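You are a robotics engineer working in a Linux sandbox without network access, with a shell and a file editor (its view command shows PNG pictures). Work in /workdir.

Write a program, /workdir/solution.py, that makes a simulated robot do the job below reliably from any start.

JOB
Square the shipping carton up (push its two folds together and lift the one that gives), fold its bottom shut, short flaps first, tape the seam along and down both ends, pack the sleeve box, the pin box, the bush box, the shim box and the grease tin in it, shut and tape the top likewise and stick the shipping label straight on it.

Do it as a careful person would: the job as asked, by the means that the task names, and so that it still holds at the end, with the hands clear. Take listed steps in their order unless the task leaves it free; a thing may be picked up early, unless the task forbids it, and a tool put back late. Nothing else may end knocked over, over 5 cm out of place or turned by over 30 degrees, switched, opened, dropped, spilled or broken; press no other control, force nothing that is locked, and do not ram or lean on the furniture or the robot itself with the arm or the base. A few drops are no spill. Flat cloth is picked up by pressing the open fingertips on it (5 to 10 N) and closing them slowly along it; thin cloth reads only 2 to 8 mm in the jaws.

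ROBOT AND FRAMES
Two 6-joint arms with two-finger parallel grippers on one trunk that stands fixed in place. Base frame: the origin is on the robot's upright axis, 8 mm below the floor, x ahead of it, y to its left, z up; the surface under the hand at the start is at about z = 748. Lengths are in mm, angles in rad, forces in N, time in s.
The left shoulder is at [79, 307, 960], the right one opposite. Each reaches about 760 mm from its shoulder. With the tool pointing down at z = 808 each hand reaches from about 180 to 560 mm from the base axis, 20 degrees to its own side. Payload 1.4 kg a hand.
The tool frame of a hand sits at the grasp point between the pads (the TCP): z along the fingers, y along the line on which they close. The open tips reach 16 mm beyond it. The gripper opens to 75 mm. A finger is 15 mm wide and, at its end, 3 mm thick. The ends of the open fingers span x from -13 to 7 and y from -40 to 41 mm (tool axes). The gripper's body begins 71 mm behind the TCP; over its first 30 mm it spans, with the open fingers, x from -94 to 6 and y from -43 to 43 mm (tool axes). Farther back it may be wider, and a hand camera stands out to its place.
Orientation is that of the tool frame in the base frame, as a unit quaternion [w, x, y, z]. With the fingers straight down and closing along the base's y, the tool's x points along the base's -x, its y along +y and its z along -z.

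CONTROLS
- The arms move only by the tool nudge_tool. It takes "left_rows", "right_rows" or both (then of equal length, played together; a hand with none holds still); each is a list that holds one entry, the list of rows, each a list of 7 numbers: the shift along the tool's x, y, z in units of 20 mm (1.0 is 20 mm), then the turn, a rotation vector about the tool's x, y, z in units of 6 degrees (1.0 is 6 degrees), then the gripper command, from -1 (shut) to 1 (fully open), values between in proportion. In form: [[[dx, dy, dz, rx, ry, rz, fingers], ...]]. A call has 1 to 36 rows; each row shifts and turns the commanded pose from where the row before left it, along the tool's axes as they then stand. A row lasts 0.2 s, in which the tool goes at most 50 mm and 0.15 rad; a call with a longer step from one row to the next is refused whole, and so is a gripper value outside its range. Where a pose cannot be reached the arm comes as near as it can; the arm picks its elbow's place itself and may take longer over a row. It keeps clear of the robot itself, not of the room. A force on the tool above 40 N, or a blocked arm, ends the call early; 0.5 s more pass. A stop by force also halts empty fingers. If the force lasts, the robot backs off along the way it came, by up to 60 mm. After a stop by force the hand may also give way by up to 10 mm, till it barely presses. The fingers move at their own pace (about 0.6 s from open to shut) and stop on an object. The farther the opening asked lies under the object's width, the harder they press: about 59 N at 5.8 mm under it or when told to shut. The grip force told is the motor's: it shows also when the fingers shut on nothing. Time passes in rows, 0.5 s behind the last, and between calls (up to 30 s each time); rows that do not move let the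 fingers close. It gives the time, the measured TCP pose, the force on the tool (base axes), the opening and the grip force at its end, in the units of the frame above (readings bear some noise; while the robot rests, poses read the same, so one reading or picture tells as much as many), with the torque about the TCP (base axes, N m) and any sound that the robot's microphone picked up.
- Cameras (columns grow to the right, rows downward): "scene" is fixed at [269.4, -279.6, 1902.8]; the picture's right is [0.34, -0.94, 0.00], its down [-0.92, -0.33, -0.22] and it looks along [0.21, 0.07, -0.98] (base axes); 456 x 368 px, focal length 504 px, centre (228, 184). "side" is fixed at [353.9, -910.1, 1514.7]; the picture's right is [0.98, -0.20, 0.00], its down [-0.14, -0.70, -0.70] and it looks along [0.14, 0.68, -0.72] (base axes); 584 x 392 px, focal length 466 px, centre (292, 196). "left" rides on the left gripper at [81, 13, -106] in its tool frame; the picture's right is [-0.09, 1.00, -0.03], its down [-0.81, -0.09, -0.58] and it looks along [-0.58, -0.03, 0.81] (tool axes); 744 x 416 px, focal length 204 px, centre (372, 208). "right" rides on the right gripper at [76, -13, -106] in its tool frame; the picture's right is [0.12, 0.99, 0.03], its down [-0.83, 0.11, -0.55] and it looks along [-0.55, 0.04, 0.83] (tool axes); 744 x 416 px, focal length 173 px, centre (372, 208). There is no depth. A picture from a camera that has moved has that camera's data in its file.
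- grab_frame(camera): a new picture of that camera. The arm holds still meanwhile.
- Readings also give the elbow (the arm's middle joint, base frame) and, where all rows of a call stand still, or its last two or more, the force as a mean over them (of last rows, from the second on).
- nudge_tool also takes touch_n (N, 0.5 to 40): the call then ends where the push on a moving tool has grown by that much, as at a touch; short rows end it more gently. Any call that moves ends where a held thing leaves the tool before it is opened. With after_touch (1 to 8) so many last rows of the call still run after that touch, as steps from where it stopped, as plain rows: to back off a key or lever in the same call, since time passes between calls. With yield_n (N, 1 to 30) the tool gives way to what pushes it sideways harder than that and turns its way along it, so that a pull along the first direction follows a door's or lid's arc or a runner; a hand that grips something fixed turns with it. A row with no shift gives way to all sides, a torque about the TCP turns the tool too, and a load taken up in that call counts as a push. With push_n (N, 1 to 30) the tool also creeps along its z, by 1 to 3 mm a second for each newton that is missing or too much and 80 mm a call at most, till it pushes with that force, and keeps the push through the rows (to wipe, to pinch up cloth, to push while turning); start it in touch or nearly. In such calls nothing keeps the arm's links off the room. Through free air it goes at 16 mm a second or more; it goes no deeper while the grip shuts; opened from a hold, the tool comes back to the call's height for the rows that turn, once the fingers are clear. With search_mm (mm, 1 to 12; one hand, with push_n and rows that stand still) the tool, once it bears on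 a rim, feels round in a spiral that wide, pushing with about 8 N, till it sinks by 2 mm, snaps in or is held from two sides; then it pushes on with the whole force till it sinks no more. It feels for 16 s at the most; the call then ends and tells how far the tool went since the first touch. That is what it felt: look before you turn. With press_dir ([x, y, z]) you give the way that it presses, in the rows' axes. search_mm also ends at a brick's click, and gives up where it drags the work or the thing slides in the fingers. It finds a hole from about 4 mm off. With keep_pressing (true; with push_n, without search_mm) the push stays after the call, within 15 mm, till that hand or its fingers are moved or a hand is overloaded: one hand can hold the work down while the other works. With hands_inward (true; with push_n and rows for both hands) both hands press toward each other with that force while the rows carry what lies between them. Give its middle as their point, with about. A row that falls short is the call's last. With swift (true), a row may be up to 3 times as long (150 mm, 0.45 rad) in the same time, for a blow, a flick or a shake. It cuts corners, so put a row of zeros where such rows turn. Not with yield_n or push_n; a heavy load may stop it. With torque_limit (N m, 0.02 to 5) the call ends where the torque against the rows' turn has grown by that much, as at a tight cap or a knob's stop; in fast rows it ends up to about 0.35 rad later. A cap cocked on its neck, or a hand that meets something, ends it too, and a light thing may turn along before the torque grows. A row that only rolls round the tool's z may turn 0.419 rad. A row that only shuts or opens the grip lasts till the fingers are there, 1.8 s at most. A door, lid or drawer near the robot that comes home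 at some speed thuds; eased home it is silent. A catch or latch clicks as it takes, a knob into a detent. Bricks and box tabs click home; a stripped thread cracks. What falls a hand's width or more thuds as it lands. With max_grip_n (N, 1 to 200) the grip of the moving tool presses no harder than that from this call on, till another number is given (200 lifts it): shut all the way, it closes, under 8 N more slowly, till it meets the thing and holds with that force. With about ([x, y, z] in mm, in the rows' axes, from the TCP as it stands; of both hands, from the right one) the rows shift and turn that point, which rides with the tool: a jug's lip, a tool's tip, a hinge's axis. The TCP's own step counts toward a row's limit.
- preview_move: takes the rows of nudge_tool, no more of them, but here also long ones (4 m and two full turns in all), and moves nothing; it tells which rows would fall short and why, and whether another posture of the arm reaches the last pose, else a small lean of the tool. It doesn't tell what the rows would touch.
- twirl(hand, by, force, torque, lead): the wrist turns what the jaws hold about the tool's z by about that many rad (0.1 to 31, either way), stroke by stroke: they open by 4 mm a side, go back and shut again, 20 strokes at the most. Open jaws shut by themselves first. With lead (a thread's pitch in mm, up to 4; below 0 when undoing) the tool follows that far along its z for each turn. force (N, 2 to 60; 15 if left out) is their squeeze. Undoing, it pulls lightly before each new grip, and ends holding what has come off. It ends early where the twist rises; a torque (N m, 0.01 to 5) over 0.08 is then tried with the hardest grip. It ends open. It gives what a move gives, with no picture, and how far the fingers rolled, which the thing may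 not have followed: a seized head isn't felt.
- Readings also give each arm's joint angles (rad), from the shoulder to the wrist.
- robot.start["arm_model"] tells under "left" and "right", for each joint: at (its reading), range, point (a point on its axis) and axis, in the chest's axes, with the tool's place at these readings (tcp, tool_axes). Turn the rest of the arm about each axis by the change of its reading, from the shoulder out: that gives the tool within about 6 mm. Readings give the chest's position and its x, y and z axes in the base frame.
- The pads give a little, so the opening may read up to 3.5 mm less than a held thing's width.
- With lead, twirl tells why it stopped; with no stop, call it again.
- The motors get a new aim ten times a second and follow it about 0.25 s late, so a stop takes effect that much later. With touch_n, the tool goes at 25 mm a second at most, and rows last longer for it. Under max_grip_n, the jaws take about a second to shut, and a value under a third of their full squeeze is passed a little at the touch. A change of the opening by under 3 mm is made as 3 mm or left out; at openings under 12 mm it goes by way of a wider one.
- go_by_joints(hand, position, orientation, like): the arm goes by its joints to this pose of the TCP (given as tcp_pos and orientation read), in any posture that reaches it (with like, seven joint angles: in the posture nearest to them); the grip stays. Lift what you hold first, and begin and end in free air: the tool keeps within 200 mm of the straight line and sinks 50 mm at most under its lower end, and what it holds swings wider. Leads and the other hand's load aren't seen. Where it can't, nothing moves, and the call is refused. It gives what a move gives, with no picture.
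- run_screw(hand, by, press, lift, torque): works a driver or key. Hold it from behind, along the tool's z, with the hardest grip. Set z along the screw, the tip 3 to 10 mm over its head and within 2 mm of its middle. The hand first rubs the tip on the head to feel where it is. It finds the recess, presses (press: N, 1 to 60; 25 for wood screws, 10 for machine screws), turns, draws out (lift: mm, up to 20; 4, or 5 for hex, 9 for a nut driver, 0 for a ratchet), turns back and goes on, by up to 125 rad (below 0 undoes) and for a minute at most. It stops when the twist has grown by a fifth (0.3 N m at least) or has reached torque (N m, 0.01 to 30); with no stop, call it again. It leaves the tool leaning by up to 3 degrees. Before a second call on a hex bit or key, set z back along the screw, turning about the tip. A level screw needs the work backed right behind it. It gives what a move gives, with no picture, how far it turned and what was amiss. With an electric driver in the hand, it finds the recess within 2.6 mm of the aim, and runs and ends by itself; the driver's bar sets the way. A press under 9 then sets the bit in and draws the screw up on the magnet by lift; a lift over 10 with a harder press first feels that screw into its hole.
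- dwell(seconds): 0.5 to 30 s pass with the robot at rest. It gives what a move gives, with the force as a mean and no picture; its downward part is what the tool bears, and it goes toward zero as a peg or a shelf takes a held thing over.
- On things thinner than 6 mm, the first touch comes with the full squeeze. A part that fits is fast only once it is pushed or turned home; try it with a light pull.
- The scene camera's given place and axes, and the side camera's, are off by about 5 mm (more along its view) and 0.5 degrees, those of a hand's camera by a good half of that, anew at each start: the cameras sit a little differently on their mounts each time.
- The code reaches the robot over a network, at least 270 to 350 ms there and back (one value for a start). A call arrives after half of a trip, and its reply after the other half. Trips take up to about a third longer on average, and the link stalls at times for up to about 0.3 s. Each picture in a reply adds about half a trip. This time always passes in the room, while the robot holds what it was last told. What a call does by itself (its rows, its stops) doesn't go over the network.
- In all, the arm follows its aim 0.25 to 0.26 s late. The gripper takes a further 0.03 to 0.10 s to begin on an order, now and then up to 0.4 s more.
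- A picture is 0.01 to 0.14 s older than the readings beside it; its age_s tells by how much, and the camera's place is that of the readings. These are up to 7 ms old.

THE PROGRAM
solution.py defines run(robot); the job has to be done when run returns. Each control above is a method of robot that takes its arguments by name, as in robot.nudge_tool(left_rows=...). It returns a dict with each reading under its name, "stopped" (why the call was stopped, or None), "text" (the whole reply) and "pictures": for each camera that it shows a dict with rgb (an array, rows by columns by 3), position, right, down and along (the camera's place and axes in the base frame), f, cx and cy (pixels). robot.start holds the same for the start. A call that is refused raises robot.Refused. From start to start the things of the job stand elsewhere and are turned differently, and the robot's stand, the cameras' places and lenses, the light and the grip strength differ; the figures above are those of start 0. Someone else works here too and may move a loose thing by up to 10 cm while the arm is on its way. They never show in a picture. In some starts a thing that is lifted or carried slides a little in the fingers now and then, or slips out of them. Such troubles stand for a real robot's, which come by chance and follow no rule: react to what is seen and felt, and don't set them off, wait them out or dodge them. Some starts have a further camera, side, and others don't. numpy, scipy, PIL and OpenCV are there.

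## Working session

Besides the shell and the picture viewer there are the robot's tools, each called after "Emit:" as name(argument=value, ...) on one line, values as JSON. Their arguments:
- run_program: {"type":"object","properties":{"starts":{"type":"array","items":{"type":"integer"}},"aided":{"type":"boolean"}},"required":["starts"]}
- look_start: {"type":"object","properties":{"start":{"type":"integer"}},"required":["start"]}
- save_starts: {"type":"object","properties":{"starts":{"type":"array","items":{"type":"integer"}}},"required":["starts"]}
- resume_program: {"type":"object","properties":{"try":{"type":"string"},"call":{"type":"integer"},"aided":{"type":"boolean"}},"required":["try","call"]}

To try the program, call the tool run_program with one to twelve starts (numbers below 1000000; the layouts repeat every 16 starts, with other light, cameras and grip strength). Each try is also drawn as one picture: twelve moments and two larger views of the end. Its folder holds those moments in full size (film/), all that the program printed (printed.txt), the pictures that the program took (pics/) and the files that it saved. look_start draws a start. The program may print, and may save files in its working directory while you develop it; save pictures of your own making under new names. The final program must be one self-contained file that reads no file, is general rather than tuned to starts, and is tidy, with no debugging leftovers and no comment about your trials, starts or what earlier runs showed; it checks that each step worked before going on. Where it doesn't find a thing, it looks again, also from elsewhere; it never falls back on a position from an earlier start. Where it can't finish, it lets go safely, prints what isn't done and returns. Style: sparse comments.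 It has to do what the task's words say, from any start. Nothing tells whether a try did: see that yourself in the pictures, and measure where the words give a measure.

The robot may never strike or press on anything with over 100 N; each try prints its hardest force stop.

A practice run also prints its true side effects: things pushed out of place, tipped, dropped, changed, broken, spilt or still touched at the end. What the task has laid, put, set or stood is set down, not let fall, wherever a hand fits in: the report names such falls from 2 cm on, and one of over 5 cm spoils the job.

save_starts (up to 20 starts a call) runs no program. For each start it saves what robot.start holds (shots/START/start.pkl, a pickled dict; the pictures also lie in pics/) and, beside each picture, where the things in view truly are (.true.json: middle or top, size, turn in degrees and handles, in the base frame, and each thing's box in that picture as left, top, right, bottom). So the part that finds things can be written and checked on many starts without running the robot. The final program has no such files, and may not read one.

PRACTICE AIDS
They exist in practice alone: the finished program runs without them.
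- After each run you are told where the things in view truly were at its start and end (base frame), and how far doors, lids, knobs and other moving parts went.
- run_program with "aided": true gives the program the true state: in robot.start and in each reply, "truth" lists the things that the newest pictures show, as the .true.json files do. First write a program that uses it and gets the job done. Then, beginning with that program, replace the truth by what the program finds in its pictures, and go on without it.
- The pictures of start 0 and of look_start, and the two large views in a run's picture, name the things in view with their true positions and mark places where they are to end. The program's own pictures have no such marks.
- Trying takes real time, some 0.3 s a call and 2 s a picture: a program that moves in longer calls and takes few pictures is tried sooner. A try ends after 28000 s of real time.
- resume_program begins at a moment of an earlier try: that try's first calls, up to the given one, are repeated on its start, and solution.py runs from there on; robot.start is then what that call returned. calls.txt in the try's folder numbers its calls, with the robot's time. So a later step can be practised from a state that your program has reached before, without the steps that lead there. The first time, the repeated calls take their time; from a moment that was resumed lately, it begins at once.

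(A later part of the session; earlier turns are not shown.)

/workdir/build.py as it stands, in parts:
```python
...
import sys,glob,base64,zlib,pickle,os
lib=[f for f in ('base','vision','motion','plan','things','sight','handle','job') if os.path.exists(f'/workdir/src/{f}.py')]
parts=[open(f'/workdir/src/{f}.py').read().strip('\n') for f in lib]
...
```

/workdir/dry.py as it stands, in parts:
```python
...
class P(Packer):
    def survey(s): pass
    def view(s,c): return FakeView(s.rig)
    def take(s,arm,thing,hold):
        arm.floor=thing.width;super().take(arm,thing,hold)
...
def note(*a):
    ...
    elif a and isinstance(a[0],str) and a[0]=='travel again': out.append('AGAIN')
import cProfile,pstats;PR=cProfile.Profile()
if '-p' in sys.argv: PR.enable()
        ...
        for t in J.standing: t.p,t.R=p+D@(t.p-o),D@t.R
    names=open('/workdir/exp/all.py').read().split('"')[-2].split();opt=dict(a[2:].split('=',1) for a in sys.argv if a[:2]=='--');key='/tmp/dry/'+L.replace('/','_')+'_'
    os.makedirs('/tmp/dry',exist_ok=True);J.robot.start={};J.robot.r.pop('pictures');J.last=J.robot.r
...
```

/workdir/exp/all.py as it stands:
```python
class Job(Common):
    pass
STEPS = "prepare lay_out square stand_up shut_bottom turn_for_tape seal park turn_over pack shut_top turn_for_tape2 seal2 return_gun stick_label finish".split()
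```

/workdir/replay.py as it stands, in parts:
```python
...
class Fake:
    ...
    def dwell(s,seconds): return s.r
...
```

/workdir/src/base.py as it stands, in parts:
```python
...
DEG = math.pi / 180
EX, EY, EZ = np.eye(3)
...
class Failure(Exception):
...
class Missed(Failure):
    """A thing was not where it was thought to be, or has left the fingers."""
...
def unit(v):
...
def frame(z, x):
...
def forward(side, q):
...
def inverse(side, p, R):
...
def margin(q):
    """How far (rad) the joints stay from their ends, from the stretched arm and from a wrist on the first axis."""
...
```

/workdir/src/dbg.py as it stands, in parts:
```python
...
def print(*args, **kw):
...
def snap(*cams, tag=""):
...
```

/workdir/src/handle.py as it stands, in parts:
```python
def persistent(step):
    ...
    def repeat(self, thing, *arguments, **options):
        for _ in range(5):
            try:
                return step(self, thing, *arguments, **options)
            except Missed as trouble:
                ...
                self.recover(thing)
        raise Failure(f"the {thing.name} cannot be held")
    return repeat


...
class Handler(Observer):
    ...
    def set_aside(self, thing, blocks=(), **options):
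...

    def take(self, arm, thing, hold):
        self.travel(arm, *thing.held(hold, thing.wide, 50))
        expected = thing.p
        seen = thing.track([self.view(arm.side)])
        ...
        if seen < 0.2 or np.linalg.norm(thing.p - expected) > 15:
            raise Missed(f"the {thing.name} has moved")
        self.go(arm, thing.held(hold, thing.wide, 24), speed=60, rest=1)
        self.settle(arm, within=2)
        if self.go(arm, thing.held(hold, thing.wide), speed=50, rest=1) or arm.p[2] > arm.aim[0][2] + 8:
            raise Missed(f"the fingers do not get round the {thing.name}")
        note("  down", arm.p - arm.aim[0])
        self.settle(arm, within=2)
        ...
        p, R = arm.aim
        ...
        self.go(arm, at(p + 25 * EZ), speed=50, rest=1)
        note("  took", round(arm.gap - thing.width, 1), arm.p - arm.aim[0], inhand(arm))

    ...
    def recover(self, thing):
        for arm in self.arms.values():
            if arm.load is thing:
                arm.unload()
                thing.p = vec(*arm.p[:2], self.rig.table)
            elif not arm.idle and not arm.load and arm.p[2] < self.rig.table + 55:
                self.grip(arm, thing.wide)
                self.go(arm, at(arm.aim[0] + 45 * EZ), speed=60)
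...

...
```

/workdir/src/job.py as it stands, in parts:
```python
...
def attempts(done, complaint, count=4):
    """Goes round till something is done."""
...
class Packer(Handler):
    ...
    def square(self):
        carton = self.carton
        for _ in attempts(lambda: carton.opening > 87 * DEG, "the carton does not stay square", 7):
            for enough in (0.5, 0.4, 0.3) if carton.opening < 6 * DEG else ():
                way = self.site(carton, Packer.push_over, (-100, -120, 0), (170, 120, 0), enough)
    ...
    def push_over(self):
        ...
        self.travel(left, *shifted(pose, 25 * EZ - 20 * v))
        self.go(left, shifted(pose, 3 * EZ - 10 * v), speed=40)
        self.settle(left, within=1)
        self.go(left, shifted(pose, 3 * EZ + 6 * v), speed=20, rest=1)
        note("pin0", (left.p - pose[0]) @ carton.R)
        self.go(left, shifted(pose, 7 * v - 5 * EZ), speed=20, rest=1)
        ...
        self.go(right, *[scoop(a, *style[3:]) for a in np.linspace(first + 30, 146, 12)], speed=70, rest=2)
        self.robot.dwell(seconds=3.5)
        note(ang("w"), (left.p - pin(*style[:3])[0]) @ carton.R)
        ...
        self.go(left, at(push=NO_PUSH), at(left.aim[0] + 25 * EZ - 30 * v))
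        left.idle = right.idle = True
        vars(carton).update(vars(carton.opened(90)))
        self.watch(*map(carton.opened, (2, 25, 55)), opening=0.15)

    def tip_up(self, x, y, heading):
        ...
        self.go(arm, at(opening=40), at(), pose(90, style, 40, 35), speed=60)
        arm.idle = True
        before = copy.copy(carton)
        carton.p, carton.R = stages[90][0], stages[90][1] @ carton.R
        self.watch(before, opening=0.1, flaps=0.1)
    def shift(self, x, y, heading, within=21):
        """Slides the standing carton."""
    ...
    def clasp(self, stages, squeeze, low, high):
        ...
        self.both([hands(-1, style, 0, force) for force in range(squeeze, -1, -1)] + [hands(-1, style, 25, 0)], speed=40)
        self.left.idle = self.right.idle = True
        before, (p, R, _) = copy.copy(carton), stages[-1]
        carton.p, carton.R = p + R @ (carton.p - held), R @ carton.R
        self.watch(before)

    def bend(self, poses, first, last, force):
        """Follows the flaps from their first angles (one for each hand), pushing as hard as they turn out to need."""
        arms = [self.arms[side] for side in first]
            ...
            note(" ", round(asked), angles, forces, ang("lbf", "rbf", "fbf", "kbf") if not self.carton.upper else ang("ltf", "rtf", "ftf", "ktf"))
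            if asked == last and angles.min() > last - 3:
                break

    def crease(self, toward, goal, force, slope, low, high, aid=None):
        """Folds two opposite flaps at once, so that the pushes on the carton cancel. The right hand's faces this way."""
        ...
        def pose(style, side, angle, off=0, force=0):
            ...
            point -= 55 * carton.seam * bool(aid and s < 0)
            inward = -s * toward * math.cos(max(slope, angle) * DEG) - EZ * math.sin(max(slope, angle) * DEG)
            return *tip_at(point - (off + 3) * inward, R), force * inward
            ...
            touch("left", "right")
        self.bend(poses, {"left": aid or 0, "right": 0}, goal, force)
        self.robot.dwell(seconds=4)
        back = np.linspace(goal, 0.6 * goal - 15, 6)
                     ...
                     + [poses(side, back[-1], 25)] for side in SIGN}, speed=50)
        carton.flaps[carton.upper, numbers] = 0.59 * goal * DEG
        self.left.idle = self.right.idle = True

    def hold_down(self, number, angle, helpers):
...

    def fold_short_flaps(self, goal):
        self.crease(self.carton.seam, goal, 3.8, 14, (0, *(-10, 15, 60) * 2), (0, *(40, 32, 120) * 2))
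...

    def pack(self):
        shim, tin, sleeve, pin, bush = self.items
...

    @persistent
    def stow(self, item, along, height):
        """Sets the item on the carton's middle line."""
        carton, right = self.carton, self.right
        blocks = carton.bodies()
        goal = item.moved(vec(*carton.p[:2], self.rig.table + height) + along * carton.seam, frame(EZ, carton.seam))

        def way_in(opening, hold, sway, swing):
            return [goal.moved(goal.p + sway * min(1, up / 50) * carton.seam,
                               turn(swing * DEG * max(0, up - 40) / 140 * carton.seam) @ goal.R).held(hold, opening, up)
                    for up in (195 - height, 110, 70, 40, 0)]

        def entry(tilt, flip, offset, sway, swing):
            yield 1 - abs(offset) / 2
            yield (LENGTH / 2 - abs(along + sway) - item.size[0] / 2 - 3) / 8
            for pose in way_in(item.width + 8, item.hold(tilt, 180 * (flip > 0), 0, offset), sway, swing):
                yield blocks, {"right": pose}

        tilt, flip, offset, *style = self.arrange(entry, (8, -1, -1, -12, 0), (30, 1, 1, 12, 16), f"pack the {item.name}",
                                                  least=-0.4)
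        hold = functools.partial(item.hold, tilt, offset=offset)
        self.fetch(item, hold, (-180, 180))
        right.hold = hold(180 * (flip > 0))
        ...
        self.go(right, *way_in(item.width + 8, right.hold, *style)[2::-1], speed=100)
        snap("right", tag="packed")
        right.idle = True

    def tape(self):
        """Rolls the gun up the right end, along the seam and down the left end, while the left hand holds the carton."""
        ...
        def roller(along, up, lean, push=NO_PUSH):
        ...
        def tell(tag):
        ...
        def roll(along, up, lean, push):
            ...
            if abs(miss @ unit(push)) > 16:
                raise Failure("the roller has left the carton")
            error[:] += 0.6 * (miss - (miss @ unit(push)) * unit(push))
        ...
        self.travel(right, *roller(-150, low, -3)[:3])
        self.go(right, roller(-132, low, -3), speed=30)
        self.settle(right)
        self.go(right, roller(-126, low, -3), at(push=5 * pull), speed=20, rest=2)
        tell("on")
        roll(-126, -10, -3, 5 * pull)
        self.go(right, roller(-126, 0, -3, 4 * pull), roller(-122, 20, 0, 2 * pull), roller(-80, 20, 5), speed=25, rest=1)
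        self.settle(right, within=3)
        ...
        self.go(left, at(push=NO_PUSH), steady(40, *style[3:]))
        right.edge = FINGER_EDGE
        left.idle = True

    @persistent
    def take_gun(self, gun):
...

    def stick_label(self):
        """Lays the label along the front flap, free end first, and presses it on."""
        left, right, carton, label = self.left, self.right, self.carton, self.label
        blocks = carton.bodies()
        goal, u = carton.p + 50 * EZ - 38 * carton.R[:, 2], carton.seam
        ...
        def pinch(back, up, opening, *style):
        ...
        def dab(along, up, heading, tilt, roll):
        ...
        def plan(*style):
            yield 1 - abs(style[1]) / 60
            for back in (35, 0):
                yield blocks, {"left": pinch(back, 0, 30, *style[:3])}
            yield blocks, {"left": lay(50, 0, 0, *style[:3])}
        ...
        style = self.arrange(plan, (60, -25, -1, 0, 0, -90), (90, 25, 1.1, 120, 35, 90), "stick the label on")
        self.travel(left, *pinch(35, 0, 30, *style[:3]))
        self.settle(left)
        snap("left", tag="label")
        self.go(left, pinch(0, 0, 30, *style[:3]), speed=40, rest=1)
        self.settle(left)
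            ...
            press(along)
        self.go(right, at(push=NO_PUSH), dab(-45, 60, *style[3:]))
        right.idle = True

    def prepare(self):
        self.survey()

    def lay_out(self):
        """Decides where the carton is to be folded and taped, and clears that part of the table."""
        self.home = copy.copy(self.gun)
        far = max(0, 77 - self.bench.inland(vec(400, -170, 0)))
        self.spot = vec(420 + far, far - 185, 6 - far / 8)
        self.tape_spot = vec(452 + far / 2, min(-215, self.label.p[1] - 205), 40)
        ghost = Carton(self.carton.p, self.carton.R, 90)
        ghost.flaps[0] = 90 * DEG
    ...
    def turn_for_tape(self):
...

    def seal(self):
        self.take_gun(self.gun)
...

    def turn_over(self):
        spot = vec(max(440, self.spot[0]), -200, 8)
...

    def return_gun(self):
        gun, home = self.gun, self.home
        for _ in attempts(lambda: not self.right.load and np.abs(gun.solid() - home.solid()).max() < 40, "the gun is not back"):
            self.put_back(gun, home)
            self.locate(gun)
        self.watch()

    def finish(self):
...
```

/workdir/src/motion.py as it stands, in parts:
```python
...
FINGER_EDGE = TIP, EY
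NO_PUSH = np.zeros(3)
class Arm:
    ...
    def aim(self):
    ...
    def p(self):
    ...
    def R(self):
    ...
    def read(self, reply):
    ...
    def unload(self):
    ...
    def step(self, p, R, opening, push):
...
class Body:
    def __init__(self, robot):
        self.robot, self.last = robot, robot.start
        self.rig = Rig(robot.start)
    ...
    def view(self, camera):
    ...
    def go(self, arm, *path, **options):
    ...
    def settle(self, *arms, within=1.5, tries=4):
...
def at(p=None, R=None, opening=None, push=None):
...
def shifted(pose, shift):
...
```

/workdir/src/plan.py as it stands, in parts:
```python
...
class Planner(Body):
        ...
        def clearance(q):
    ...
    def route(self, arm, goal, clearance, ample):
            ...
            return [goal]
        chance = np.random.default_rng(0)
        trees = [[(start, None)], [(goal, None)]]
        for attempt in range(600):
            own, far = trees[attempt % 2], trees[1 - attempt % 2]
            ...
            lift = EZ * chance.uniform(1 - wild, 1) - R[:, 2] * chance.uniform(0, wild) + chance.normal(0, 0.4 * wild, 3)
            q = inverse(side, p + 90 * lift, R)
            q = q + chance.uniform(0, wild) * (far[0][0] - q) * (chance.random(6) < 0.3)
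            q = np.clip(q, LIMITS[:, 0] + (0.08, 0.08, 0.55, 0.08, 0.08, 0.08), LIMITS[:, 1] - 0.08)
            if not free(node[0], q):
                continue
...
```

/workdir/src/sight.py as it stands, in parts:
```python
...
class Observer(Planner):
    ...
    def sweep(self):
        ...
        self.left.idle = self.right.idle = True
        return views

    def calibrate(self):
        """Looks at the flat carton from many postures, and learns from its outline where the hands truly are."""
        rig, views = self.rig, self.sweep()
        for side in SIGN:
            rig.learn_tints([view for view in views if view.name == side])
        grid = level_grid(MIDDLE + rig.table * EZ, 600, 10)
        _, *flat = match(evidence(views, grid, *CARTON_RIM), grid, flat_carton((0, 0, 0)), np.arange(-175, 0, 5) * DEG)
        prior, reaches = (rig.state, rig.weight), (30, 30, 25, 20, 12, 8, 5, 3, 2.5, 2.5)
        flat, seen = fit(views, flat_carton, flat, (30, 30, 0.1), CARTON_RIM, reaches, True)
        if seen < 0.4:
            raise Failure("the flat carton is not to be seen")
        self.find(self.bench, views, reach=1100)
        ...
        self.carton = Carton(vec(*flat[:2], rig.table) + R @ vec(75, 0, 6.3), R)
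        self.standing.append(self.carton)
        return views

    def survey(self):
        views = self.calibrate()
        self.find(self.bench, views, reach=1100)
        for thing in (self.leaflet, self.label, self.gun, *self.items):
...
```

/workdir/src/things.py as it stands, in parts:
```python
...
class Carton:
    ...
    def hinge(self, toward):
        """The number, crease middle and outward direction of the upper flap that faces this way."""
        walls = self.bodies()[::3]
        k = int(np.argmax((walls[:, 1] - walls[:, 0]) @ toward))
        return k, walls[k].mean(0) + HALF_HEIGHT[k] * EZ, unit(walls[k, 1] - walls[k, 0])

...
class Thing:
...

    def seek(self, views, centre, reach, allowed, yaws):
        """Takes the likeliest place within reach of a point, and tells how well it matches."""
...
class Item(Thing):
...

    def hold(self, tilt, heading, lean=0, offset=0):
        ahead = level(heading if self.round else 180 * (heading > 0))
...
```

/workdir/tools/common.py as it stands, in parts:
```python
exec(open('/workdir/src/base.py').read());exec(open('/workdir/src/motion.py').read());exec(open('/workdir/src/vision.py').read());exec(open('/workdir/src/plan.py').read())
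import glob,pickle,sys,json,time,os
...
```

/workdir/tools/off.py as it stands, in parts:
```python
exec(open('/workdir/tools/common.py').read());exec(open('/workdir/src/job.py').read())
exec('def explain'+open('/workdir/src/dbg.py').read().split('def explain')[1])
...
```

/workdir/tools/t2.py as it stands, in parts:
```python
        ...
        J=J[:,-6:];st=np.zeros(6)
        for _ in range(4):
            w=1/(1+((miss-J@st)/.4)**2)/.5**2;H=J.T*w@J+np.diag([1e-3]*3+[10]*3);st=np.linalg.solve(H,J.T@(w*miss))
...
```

View /workdir/v/m.png

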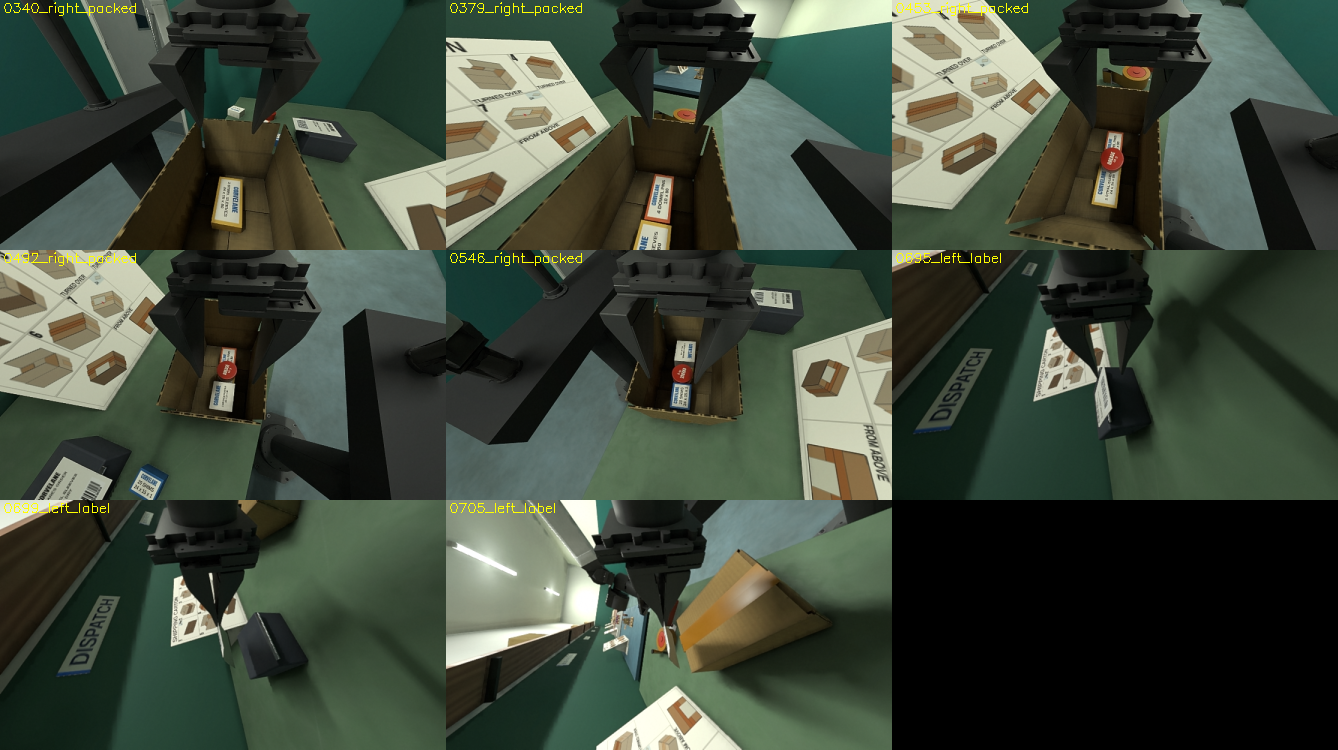

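```bash
cd /workdir && cp -r src /tmp/src_085 && python3 - <<'EOF'
import re
def sub(f, a, b, n=1):
    s=open(f).read(); assert s.count(a)>=1, (f,a); open(f,'w').write(s.replace(a,b,n))
J='src/job.py'
sub(J,"(8, -1, -1, -12, 0), (30, 1, 1, 12, 16), f\"pack the {item.name}\",\n                                                  least=-0.4)",
 "(-20 if item.round else 8, -1, -1, -12, 0), (30, 1, 1, 12, 16),\n                                                  f\"pack the {item.name}\", least=-0.4)")
sub('src/things.py','''        return k, walls[k].mean(0) + HALF_HEIGHT[k] * EZ, unit(walls[k, 1] - walls[k, 0])''',
'''        out = unit(walls[k, 1] - walls[k, 0])
        return k, self.p + (walls[k].mean(0) - self.p) @ out * out + HALF_HEIGHT[k] * EZ, out''')
sub('src/things.py','The number, crease middle and outward direction of the upper flap that faces this way.','The number of the upper flap that faces this way, its crease\'s point nearest the middle, and its normal.')
sub(J,"inward = -s * toward * math.cos(max(slope, angle) * DEG)","inward = -hinges[side][2] * math.cos(max(slope, angle) * DEG)")
sub(J,'''        carton = self.carton
        for _ in attempts(lambda: carton.opening > 87 * DEG, "the carton does not stay square", 7):
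''','''        carton, least = self.carton, 90.5
        for _ in attempts(lambda: carton.opening > least * DEG, "the carton does not stay square", 8):
            least -= 1.5 * (carton.opening > 80 * DEG)
''')
sub(J,'''        self.go(left, shifted(pose, 3 * EZ - 10 * v), speed=40)
        self.settle(left, within=1)
        self.go(left, shifted(pose, 3 * EZ + 6 * v), speed=20, rest=1)
''','''        self.go(left, shifted(pose, -14 * EZ - 20 * v), speed=25, rest=2)
        note("table", (left.p - pose[0]) @ carton.R)
        pose = shifted(pose, (left.p[2] - pose[0][2] + CARD + 1) * EZ)
        self.go(left, shifted(pose, 4 * EZ - 20 * v), shifted(pose, 4 * EZ - 10 * v), speed=40)
        self.settle(left, within=1)
        self.go(left, shifted(pose, 4 * EZ + 6 * v), speed=20, rest=1)
''')
sub(J,"self.robot.dwell(seconds=3.5)","self.robot.dwell(seconds=10)")
# bend result, crease check
sub(J,'''            if asked == last and angles.min() > last - 3:
                break
''','''            if asked == last and angles.min() > last - 3:
                break
        return np.minimum(angles, last)
''')
sub(J,'''        self.bend(poses, {"left": aid or 0, "right": 0}, goal, force)
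''','''        reached = self.bend(poses, {"left": aid or 0, "right": 0}, goal, force)
''')
sub(J,'''        carton.flaps[carton.upper, numbers] = 0.59 * goal * DEG
        self.left.idle = self.right.idle = True
''','''        self.left.idle = self.right.idle = True
        doubts = np.zeros((2, 4))
        carton.flaps[carton.upper, numbers], doubts[carton.upper] = 0.59 * reached * DEG, 0.15
        self.watch(before, flaps=doubts)
        stayed = np.linalg.norm(carton.p - before.p) < 30 and carton.seam @ before.seam > math.cos(0.25)
        return stayed and carton.flaps[carton.upper, numbers].min() > (0.59 * goal - 14) * DEG
''')
sub(J,'''        carton = self.carton
        ahead = carton.ahead
        hinges''','''        carton, before, ahead = self.carton, copy.deepcopy(self.carton), self.carton.ahead
        hinges''')
s=open(J).read()
a=s.index("    def fold_short_flaps"); b=s.index("    def pack(self)")
s=s[:a]+'''    def fold_short_flaps(self):
        goal = 102 if self.carton.upper else 150
        return self.crease(self.carton.seam, goal, 3.8, 14, (0, *(-10, 15, 60) * 2), (0, *(40, 32, 120) * 2))

    def fold_long_flaps(self):
        aid = 38 if self.carton.upper and self.carton.flaps[1, ::2].max() < 20 * DEG else None
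        return self.crease(-self.carton.ahead, 90, 5.2, 58, (0, 10, 48, 50, -35, 10, -30), (40, 55, 65, 130, 10, 65, 50), aid)

    def shut(self):
        for fold in (self.fold_short_flaps, self.fold_long_flaps):
            for _ in attempts(fold, "the flaps do not stay folded", 2):
                self.shift(*self.spot, 35)

'''+s[b:]
open(J,'w').write(s)
sub(J,'''        snap("right", tag="packed")
        right.idle = True
''','''        right.idle = True
        shown = item.shown(self.view("right"))
        note("  packed", round(shown, 2))
''')
sub(J,'''                raise Failure("the roller has left the carton")''','''                raise Missed("the roller has left the carton")''')
sub(J,'''        self.go(right, roller(-132, low, -3), speed=30)
        self.settle(right)
        self.go(right, roller(-126, low, -3), at(push=5 * pull), speed=20, rest=2)
        tell("on")
        roll(-126, -10, -3, 5 * pull)
''','''        self.heard = []
        snap("right", tag="gun")
        for attempt in attempts(lambda: self.heard, "the tape does not stick", 3):
            self.go(right, at(push=NO_PUSH), at(right.aim[0] - 8 * attempt * pull), roller(-134, low, -3), speed=30)
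            self.settle(right)
            self.go(right, roller(-126, low, -3), at(push=(5 + attempt) * pull), speed=20, rest=2)
            tell("on")
            roll(-126, -10 + 3 * attempt, -3, (5 + attempt) * pull)
''')
sub(J,'''        right.edge = FINGER_EDGE
        left.idle = True
''','''        right.edge, left.idle = FINGER_EDGE, True
        snap("right", tag="gun")
        if self.heard[-12:] != 11 * ["rip"] + ["snap"]:
            raise Missed("the tape has not run out whole")
''')
s=open(J).read()
a=s.index("    def seal(self)"); b=s.index("    def turn_over")
s=s[:a]+'''    @persistent
    def seal(self, gun, put_away):
        carton = self.carton
        if self.right.load:
            self.set_aside(gun)
            self.watch()
        self.turn_for_tape()
        self.take_gun(gun)
        ajar = copy.deepcopy(carton)
        self.tape()
        put_away(gun)
        self.watch(ajar, flaps=0.1)
        if carton.flaps[carton.upper, ::2].min() < 75 * DEG:
            raise Missed("the tape does not hold")

    def seal_bottom(self):
        self.seal(self.gun, self.set_aside)

    def seal_top(self):
        self.seal(self.gun, self.return_gun)

'''+s[b:]
s=s.replace('''    def return_gun(self):
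        gun, home = self.gun, self.home
''','''    def return_gun(self, gun):
        home = self.home
''').replace('''            self.locate(gun)
        self.watch()
''','''            self.locate(gun)
''')
open(J,'w').write(s)
sub('src/motion.py','''            for arm in self.arms.values():
                arm.read(self.last)
            stop''','''            self.heard += re.findall(r"\\b(?:rip|snap)\\b", self.last["text"])
            for arm in self.arms.values():
                arm.read(self.last)
            stop''')
sub('src/motion.py',"self.robot, self.last = robot, robot.start","self.robot, self.last, self.heard = robot, robot.start, []")
sub('src/handle.py','''        for arm in self.arms.values():
            if arm.load is thing:
                arm.unload()
''','''        for arm in self.arms.values():
            if arm.load is thing and arm.gap < thing.width - 9:
                arm.unload()
''')
sub('src/handle.py','''            arm.idle = True
        self.locate(thing)
''','''        for arm in self.arms.values():
            self.go(arm, at(push=NO_PUSH))
            arm.idle, arm.edge = True, FINGER_EDGE
        if thing not in (self.left.load, self.right.load):
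            self.locate(thing)
''')
sub('src/handle.py','''        note("  took",''','''        snap(arm.side, tag="took")
        note("  took",''')
sub('src/handle.py','''        raise Failure(f"the {thing.name} cannot be held")''','''        return step(self, thing, *arguments, **options)''')
sub('src/handle.py','for _ in range(5):','for _ in range(4):')
sub('src/things.py','''    def hold(self, tilt, heading, lean=0, offset=0):''','''    def shown(self, view):
        """Above 0 if the picture shows the top where it should be."""
        top = self.p + (level_grid(EZ, 0.35, 0.07) * self.size) @ self.R.T
        return evidence([view], top, self.colour, self.ground | DARK).mean()

    def hold(self, tilt, heading, lean=0, offset=0):''')
# calibration: carton moved
sub('src/sight.py','''        self.standing.append(self.carton)
        return views

    def survey(self):
        views = self.calibrate()
''','''        return views

    def survey(self):
        prior = self.rig.state, self.rig.weight
        for _ in range(3):
            self.rig.state, self.rig.weight = prior
            views = self.calibrate()
            stayed = copy.copy(self.carton).track(views[-2:])
            note("stayed", round(stayed, 2))
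            if stayed > 0.5:
                break
        self.standing.append(self.carton)
''')
open('exp/all.py','w').write('''class Job(Common):
    pass
STEPS = "prepare lay_out square stand_up shut seal_bottom turn_over pack shut2 seal_top stick_label finish".split()
''')
EOF
head -30 src/base.py; cat tools/stubs.py
```

```text
import copy
import functools
import math

import cv2
import numpy as np
from scipy import ndimage
from scipy.optimize import least_squares
from scipy.spatial.distance import cdist
from scipy.spatial.transform import Rotation

DEG = math.pi / 180
EX, EY, EZ = np.eye(3)
SIGN = {"left": -1, "right": 1}
LIMITS = np.array([[-2.583, 3.019], [-1.535, 2.059], [0.035, 3.054],
                   [-1.535, 1.535], [0.035, 3.106], [-2.059, 2.059]])
UPPER, FORE, FORE_BEND, WRIST = 264.0, 252.24, 0.2401, 74.0
HAND = np.array([44.0, 0.0, 166.3])
STIFFNESS = np.array([80.0, 80.0, 80.0, 10.0, 10.0, 10.0])
WRIST_DELAY = np.array([0, 0, 0, 0.6, 0.6, 0.6])
GEAR_GIVE = np.array([0.0008, 0.0012, 0.0006, 0.007, 0.009, 0.008])


class Failure(Exception):
    pass


class NoRoom(Failure):
    pass
```

```bash
cd /workdir && cat > tools/ed.py <<'EOF'
def sub(f, a, b, n=1):
    f = f if '/' in f else f'/workdir/src/{f}.py'
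    s=open(f).read(); assert s.count(a)>=1, (f,a); open(f,'w').write(s.replace(a,b,n))
def between(f, a, b, new):
    f = f if '/' in f else f'/workdir/src/{f}.py'
    s=open(f).read(); i=s.index(a); j=s.index(b,i) if b else len(s); open(f,'w').write(s[:i]+new+s[j:])
EOF
python3 - <<'EOF'
exec(open('/workdir/tools/ed.py').read())
sub('base','import math\n','import math\nimport re\n')
sub('base','from scipy import ndimage\nfrom scipy.optimize import least_squares\n','')
between('handle','        for _ in range(4):','    return repeat','''        for left in range(4, -1, -1):
            try:
                return step(self, thing, *arguments, **options)
            except Missed as trouble:
                note("MISSED", trouble)
                self.recover(thing)
                if not left:
                    raise Failure(trouble)
''')
sub('sight','''            stayed = copy.copy(self.carton).track(views[-2:])
            note("stayed", round(stayed, 2))
            if stayed > 0.5:
''','''            latest = copy.copy(self.carton)
            stayed = latest.track(views[-2:])
            note("stayed", round(stayed, 2), latest.p - self.carton.p)
            if stayed > 0.5 and np.linalg.norm(latest.p - self.carton.p) < 5:
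''')
between('things','    def shown(self, view):','    def hold(self, tilt, heading, lean=0, offset=0)','')
sub('things','''    def seek(self, views, centre, reach, allowed, yaws):''','''    def top(self):
        return self.p + (level_grid(EZ, 0.7, 0.14) * self.scale * self.looks[0].max(0)) @ self.R.T

    def seek(self, views, centre, reach, allowed, yaws):''')
sub('job','shown = item.shown(self.view("right"))','shown = evidence([self.view("right")], item.top(), item.colour, BROWN | DARK).mean()')
sub('job','''    def stick_label(self):
        """Lays the label along the front flap, free end first, and presses it on."""
        left, right, carton, label = self.left, self.right, self.carton, self.label
''','''    @persistent
    def stick(self, label):
        """Lays the label along the front flap, free end first, and presses it on."""
        left, right, carton = self.left, self.right, self.carton
''')
sub('job','''            for back in (35, 0):
                yield blocks, {"left": pinch(back, 0, 30, *style[:3])}''','''            for back, up in ((35, 0), (0, 0), (20, 100)):
                yield blocks, {"left": pinch(back, up, 30, *style[:3])}''')
sub('job','''        self.travel(left, *pinch(35, 0, 30, *style[:3]))
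        self.settle(left)
        snap("left", tag="label")
''','''        self.travel(left, *pinch(30, 70, 30, *style[:3]))
        self.confirm(left, label)
        self.go(left, pinch(35, 0, 30, *style[:3]), rest=1)
        self.settle(left)
''')
sub('job','''        snap("left", tag="label")
        left.carried''','''        bare = evidence([self.view("left")], label.top(), DARK, PALE | TABLE).mean()
        note("  bare", round(bare, 2), left.gap)
        if bare < 0:
            raise Missed("the label has not come off the feeder")
        left.carried''')
sub('job','''        self.go(right, at(push=NO_PUSH), dab(-45, 60, *style[3:]))
        right.idle = True
''','''        self.go(right, at(push=NO_PUSH), dab(-45, 60, *style[3:]))
        right.idle = True
        stuck = label.moved(goal, frame(EZ, carton.ahead))
        stuck.looks = [label.looks[0] + 25 * EZ]
        seen = stuck.track(self.look_at(goal, 260))
        note("label", round(seen, 2), (stuck.p - goal) @ stuck.R, round(stuck.R[:, 0] @ u / DEG, 1))
        if seen < 0.3 or abs(stuck.R[:, 0] @ u) > 8 * DEG:
            raise Failure("the label does not lie straight on the carton")

    def stick_label(self):
        self.locate(self.label)
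        self.stick(self.label)
''')
sub('handle','''    def take(self, arm, thing, hold):
        self.travel(arm, *thing.held(hold, thing.wide, 50))
''','''    def confirm(self, arm, thing):
''')
sub('handle','''            raise Missed(f"the {thing.name} has moved")
''','''            raise Missed(f"the {thing.name} has moved")

    def take(self, arm, thing, hold):
        self.travel(arm, *thing.held(hold, thing.wide, 50))
        self.confirm(arm, thing)
''')
EOF
grep -n "text" tools/db.py; grep -n "ndimage\|least_squares" src/*.py tools/{common,db,maps}.py
```

```text
(no output)
```

```bash
cd /workdir && python3 - <<'EOF'
exec(open('/workdir/tools/ed.py').read())
sub('./dry.py',"    def survey(s): pass\n","    def survey(s): pass\n    heard=property(lambda s:11*['rip']+['snap'],lambda s,v:0)\n")
EOF
time ./dryall 2>&1 | cut -c1-260
```

```text
0 GR SL PI TA SL squ squ sta fol4 fol mov TA tap TA mov mov sta pac3 SL pac3 PI pac7 GR pac5 BU pac4 SH AGAIN AGAIN AGAIN FAIL pack: the right arm finds no free way to [473.  17. 824.] 337c 877s cpu41
1 BU site[37.6 -0.8  0. ]0.72 sli squ5 squ6 sta fol4 fol mov tap TA site[  5.1 -51.4   0.3]0.7 mov mov sta pac3 SL pac3 pac6 pac6 BU pac4 SH fol fol hol3 mov6 tap TA sti 392c 1110s cpu48
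2 PI3 squ squ sta fol4 fol mov tap TA mov mov sta pac2 pac3 PI pac6 GR pac5 BU pac4 SH fol fol hol3 mov6 tap TA sti 397c 1102s cpu43
3 GR SL squ squ sta fol4 fol mov TA tap TA mov mov sta pac2 SL3 pac2 pac6 GR pac3 BU pac4 fol fol hol3 mov6 tap cannottape gunright0.15 TA TA sti3 414c 1149s cpu47
4 SH GR SL squ squ sta fol5 fol mov TA tap TA mov mov sta pac4 cannotsleeve boxleft-0.27 cannotsleeve boxright-2.45 BU SL pac2 PI pac6 GR pac BU pac4 SH fol fol hol3 mov6 tap cannottape gunright-0.95 TA TA sti 467c 1277s cpu42
5 site[-18.2 -37.2   0.8]0.6 site[65.6  0.3  0. ]0.67 sli squ squ6 sta fol1 fol6 mov6 TA tap TA site[  5.7 -46.3  -0.1]0.71 mov mov sta pac2 SL pac3 pac GR pac BU pac3 SH fol fol hol3 mov6 tap cannottape gunright-2.39 TA TA sti 413c 1152s cpu54
6 squ squ sta fol4 fol mov TA tap TA mov mov sta pac3 SL pac3 PI pac7 GR pac6 BU pac4 SH fol fol hol3 mov6 tap cannottape gunright-2.6 TA TA sti 416c 1160s cpu47
7 TA squ6 squ4 sta fol5 fol mov TA tap TA mov mov sta pac2 pac2 PI pac6 pac4 BU pac4 fol fol hol3 mov6 tap cannottape gunright-2.73 TA TA sti 395c 1114s cpu59
8 SL2 BU squ squ sta fol4 fol mov TA tap TA mov mov sta pac3 SL pac2 PI pac6 GR pac5 BU4 tak4 pac4 SH fol fol hol3 mov6 tap cannottape gunright-1.4 TA TA sti 441c 1217s cpu60
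9 GR SL site[-52.9  12.2   0. ]0.69 TA sli squ squ sta fol4 fol mov TA tap TA mov mov sta pac2 SL pac3 pac6 GR pac4 BU pac4 SH fol fol hol3 mov6 tap TA sti 439c 1200s cpu61
10 GR BU TA squ squ sta fol4 fol mov TA tap TA mov mov sta pac3 pac3 PI pac7 GR pac6 BU pac4 SH5 fol fol hol3 mov6 tap TA sti 434c 1220s cpu54
11 GR SL PI squ squ sta fol5 fol mov TA4 tap TA mov mov sta pac3 SL pac3 PI pac6 pac4 pac4 SH fol fol hol3 mov6 tap cannottape gunright-3.77 TA TA sti 430c 1179s cpu46
12 SL BU GR TA GR squ squ sta fol4 fol mov TA tap TA mov mov sta pac3 SL3 pac3 pac pac BU pac4 SH fol fol hol3 mov6 tap cannottape gunright-1.02 TA TA sti 449c 1221s cpu48
13 PI BU site[112.   63.2   0. ]0.54 sli squ7 squ5 sta fol5 fol mov TA tap TA site[ 20.2 -63.2   3.2]0.66 mov SH mov sta6 pac2 pac2 PI pac7 GR pac4 BU pac4 SH fol fol hol3 mov6 tap cannottape gunright-0.69 TA TA sti 451c 1247s cpu55
14 BU GR squ squ sta fol5 fol mov TA tap TA mov mov sta pac3 pac3 PI pac GR4 pac BU pac4 SH fol fol hol3 mov6 tap TA3 sti 419c 1163s cpu35
15 GR SL squ squ sta fol4 fol mov TA tap TA site[ -1.  -38.5   0.7]0.72 mov mov6 sta pac3 pac3 pac GR pac BU pac5 SH fol fol hol3 mov6 tap TA sti 406c 1121s cpu44
real	6m56.012s
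user	12m54.462s
sys	0m0.730s
```

```bash
cd /workdir && cat > /tmp/dbgr.py <<'EOF'
_r=Planner.route
def route(s,arm,goal,clearance,ample):
    t=time.time();o=_r(s,arm,goal,clearance,ample)
    if not o:
        print('ROUTE',arm.side,np.round(arm.wanted,2).tolist(),np.round(goal,2).tolist(),round(clearance(arm.wanted)),round(clearance(goal)),round(margin(arm.wanted),2),round(margin(goal),2),round(time.time()-t),s.left.aim[0],s.right.aim[0])
        for q in (arm.wanted,goal):
            p,R=forward(arm.side,q)
            print([(round(clearance(inverse(arm.side,p+u*EZ,R))),round(margin(inverse(arm.side,p+u*EZ,R)),2)) for u in range(0,200,25)])
    return o
Planner.route=route
EOF
sed -i "s|^import cProfile|if os.environ.get('X'): exec(open(os.environ['X']).read())\nimport cProfile|" dry.py; X=/tmp/dbgr.py OMP_NUM_THREADS=1 ./dry.py 0 -v --from=pack --to=pack | cut -c1-220 | tail -14
```

```text
take the bush box [16.1] 1.0 
pack the shim box [30.  -0.1 -0.8  8.1  3.5] 0.48 0.48 6r ball[88, 14, -120]@[408, -102, 870] | 0.62 0 value | 0.86 1 value
move the shim box [  48.  -180.     0.  -145.   -82.7   -0.7  155.5] 0.86 
take the shim box [16.1] 0.86 
ROUTE right [0.46, 0.3, 1.47, 1.27, 1.74, 1.72] [0.57, 1.07, 0.8, 1.16, 1.05, -1.38] 54 12 0.26 0.31 1 [ 269.9  430.  1000. ] [ 394.2 -118.1  976.5]
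[(54, np.float64(0.26)), (74, np.float64(0.16)), (96, np.float64(0.05)), (119, np.float64(-0.07)), (143, np.float64(-0.21)), (167, np.float64(-0.4)), (139, np.float64(-0.75)), (103, np.float64(-1.03))]
[(12, np.float64(0.31)), (14, np.float64(0.21)), (20, np.float64(0.07)), (34, np.float64(-0.3)), (44, np.float64(-0.52)), (47, np.float64(-0.77)), (44, np.float64(-1.06)), (34, np.float64(-1.36))]
ROUTE right [0.46, 0.3, 1.47, 1.27, 1.74, 1.72] [0.57, 1.07, 0.8, 1.16, 1.05, -1.38] 54 12 0.26 0.31 1 [ 269.9  430.  1000. ] [ 394.2 -118.1  976.5]
[(54, np.float64(0.26)), (74, np.float64(0.16)), (96, np.float64(0.05)), (119, np.float64(-0.07)), (143, np.float64(-0.21)), (167, np.float64(-0.4)), (139, np.float64(-0.75)), (103, np.float64(-1.03))]
[(12, np.float64(0.31)), (14, np.float64(0.21)), (20, np.float64(0.07)), (34, np.float64(-0.3)), (44, np.float64(-0.52)), (47, np.float64(-0.77)), (44, np.float64(-1.06)), (34, np.float64(-1.36))]
ROUTE right [0.46, 0.3, 1.47, 1.27, 1.74, 1.72] [0.57, 1.07, 0.8, 1.16, 1.05, -1.38] 54 12 0.26 0.31 1 [ 269.9  430.  1000. ] [ 394.2 -118.1  976.5]
[(54, np.float64(0.26)), (74, np.float64(0.16)), (96, np.float64(0.05)), (119, np.float64(-0.07)), (143, np.float64(-0.21)), (167, np.float64(-0.4)), (139, np.float64(-0.75)), (103, np.float64(-1.03))]
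[(12, np.float64(0.31)), (14, np.float64(0.21)), (20, np.float64(0.07)), (34, np.float64(-0.3)), (44, np.float64(-0.52)), (47, np.float64(-0.77)), (44, np.float64(-1.06)), (34, np.float64(-1.36))]
0 pac3 SL pac3 PI pac7 GR pac5 BU pac4 SH AGAIN AGAIN AGAIN FAIL pack: the right arm finds no free way to [473.  17. 824.] 337c 877s cpu19
```

```bash
cd /workdir && python3 - <<'EOF'
exec(open('/workdir/tools/ed.py').read())
sub('plan','''        chance = np.random.default_rng(0)
        trees''','''        chance = np.random.default_rng(ample)
        trees''')
sub('plan','for attempt in range(600):','for attempt in range(3000):')
sub('plan','''            q = inverse(side, p + 90 * lift, R)
''','''            q = inverse(side, p + 90 * lift, R)
            if attempt > 100 and chance.random() < 0.5:
                q = node[0] + chance.normal((0, -0.15, 0, -0.1, 0, 0), 0.2)
''')
EOF
X=/tmp/dbgr.py OMP_NUM_THREADS=1 ./dry.py 0 --from=pack | cut -c1-220 | tail -4; ./build.py exp/all.py
```

```text
0 pac3 SL pac3 PI pac7 GR pac5 BU pac4 SH fol fol hol3 mov6 tap cannottape gunright-2.47 TA TA sti 474c 1273s cpu27
```

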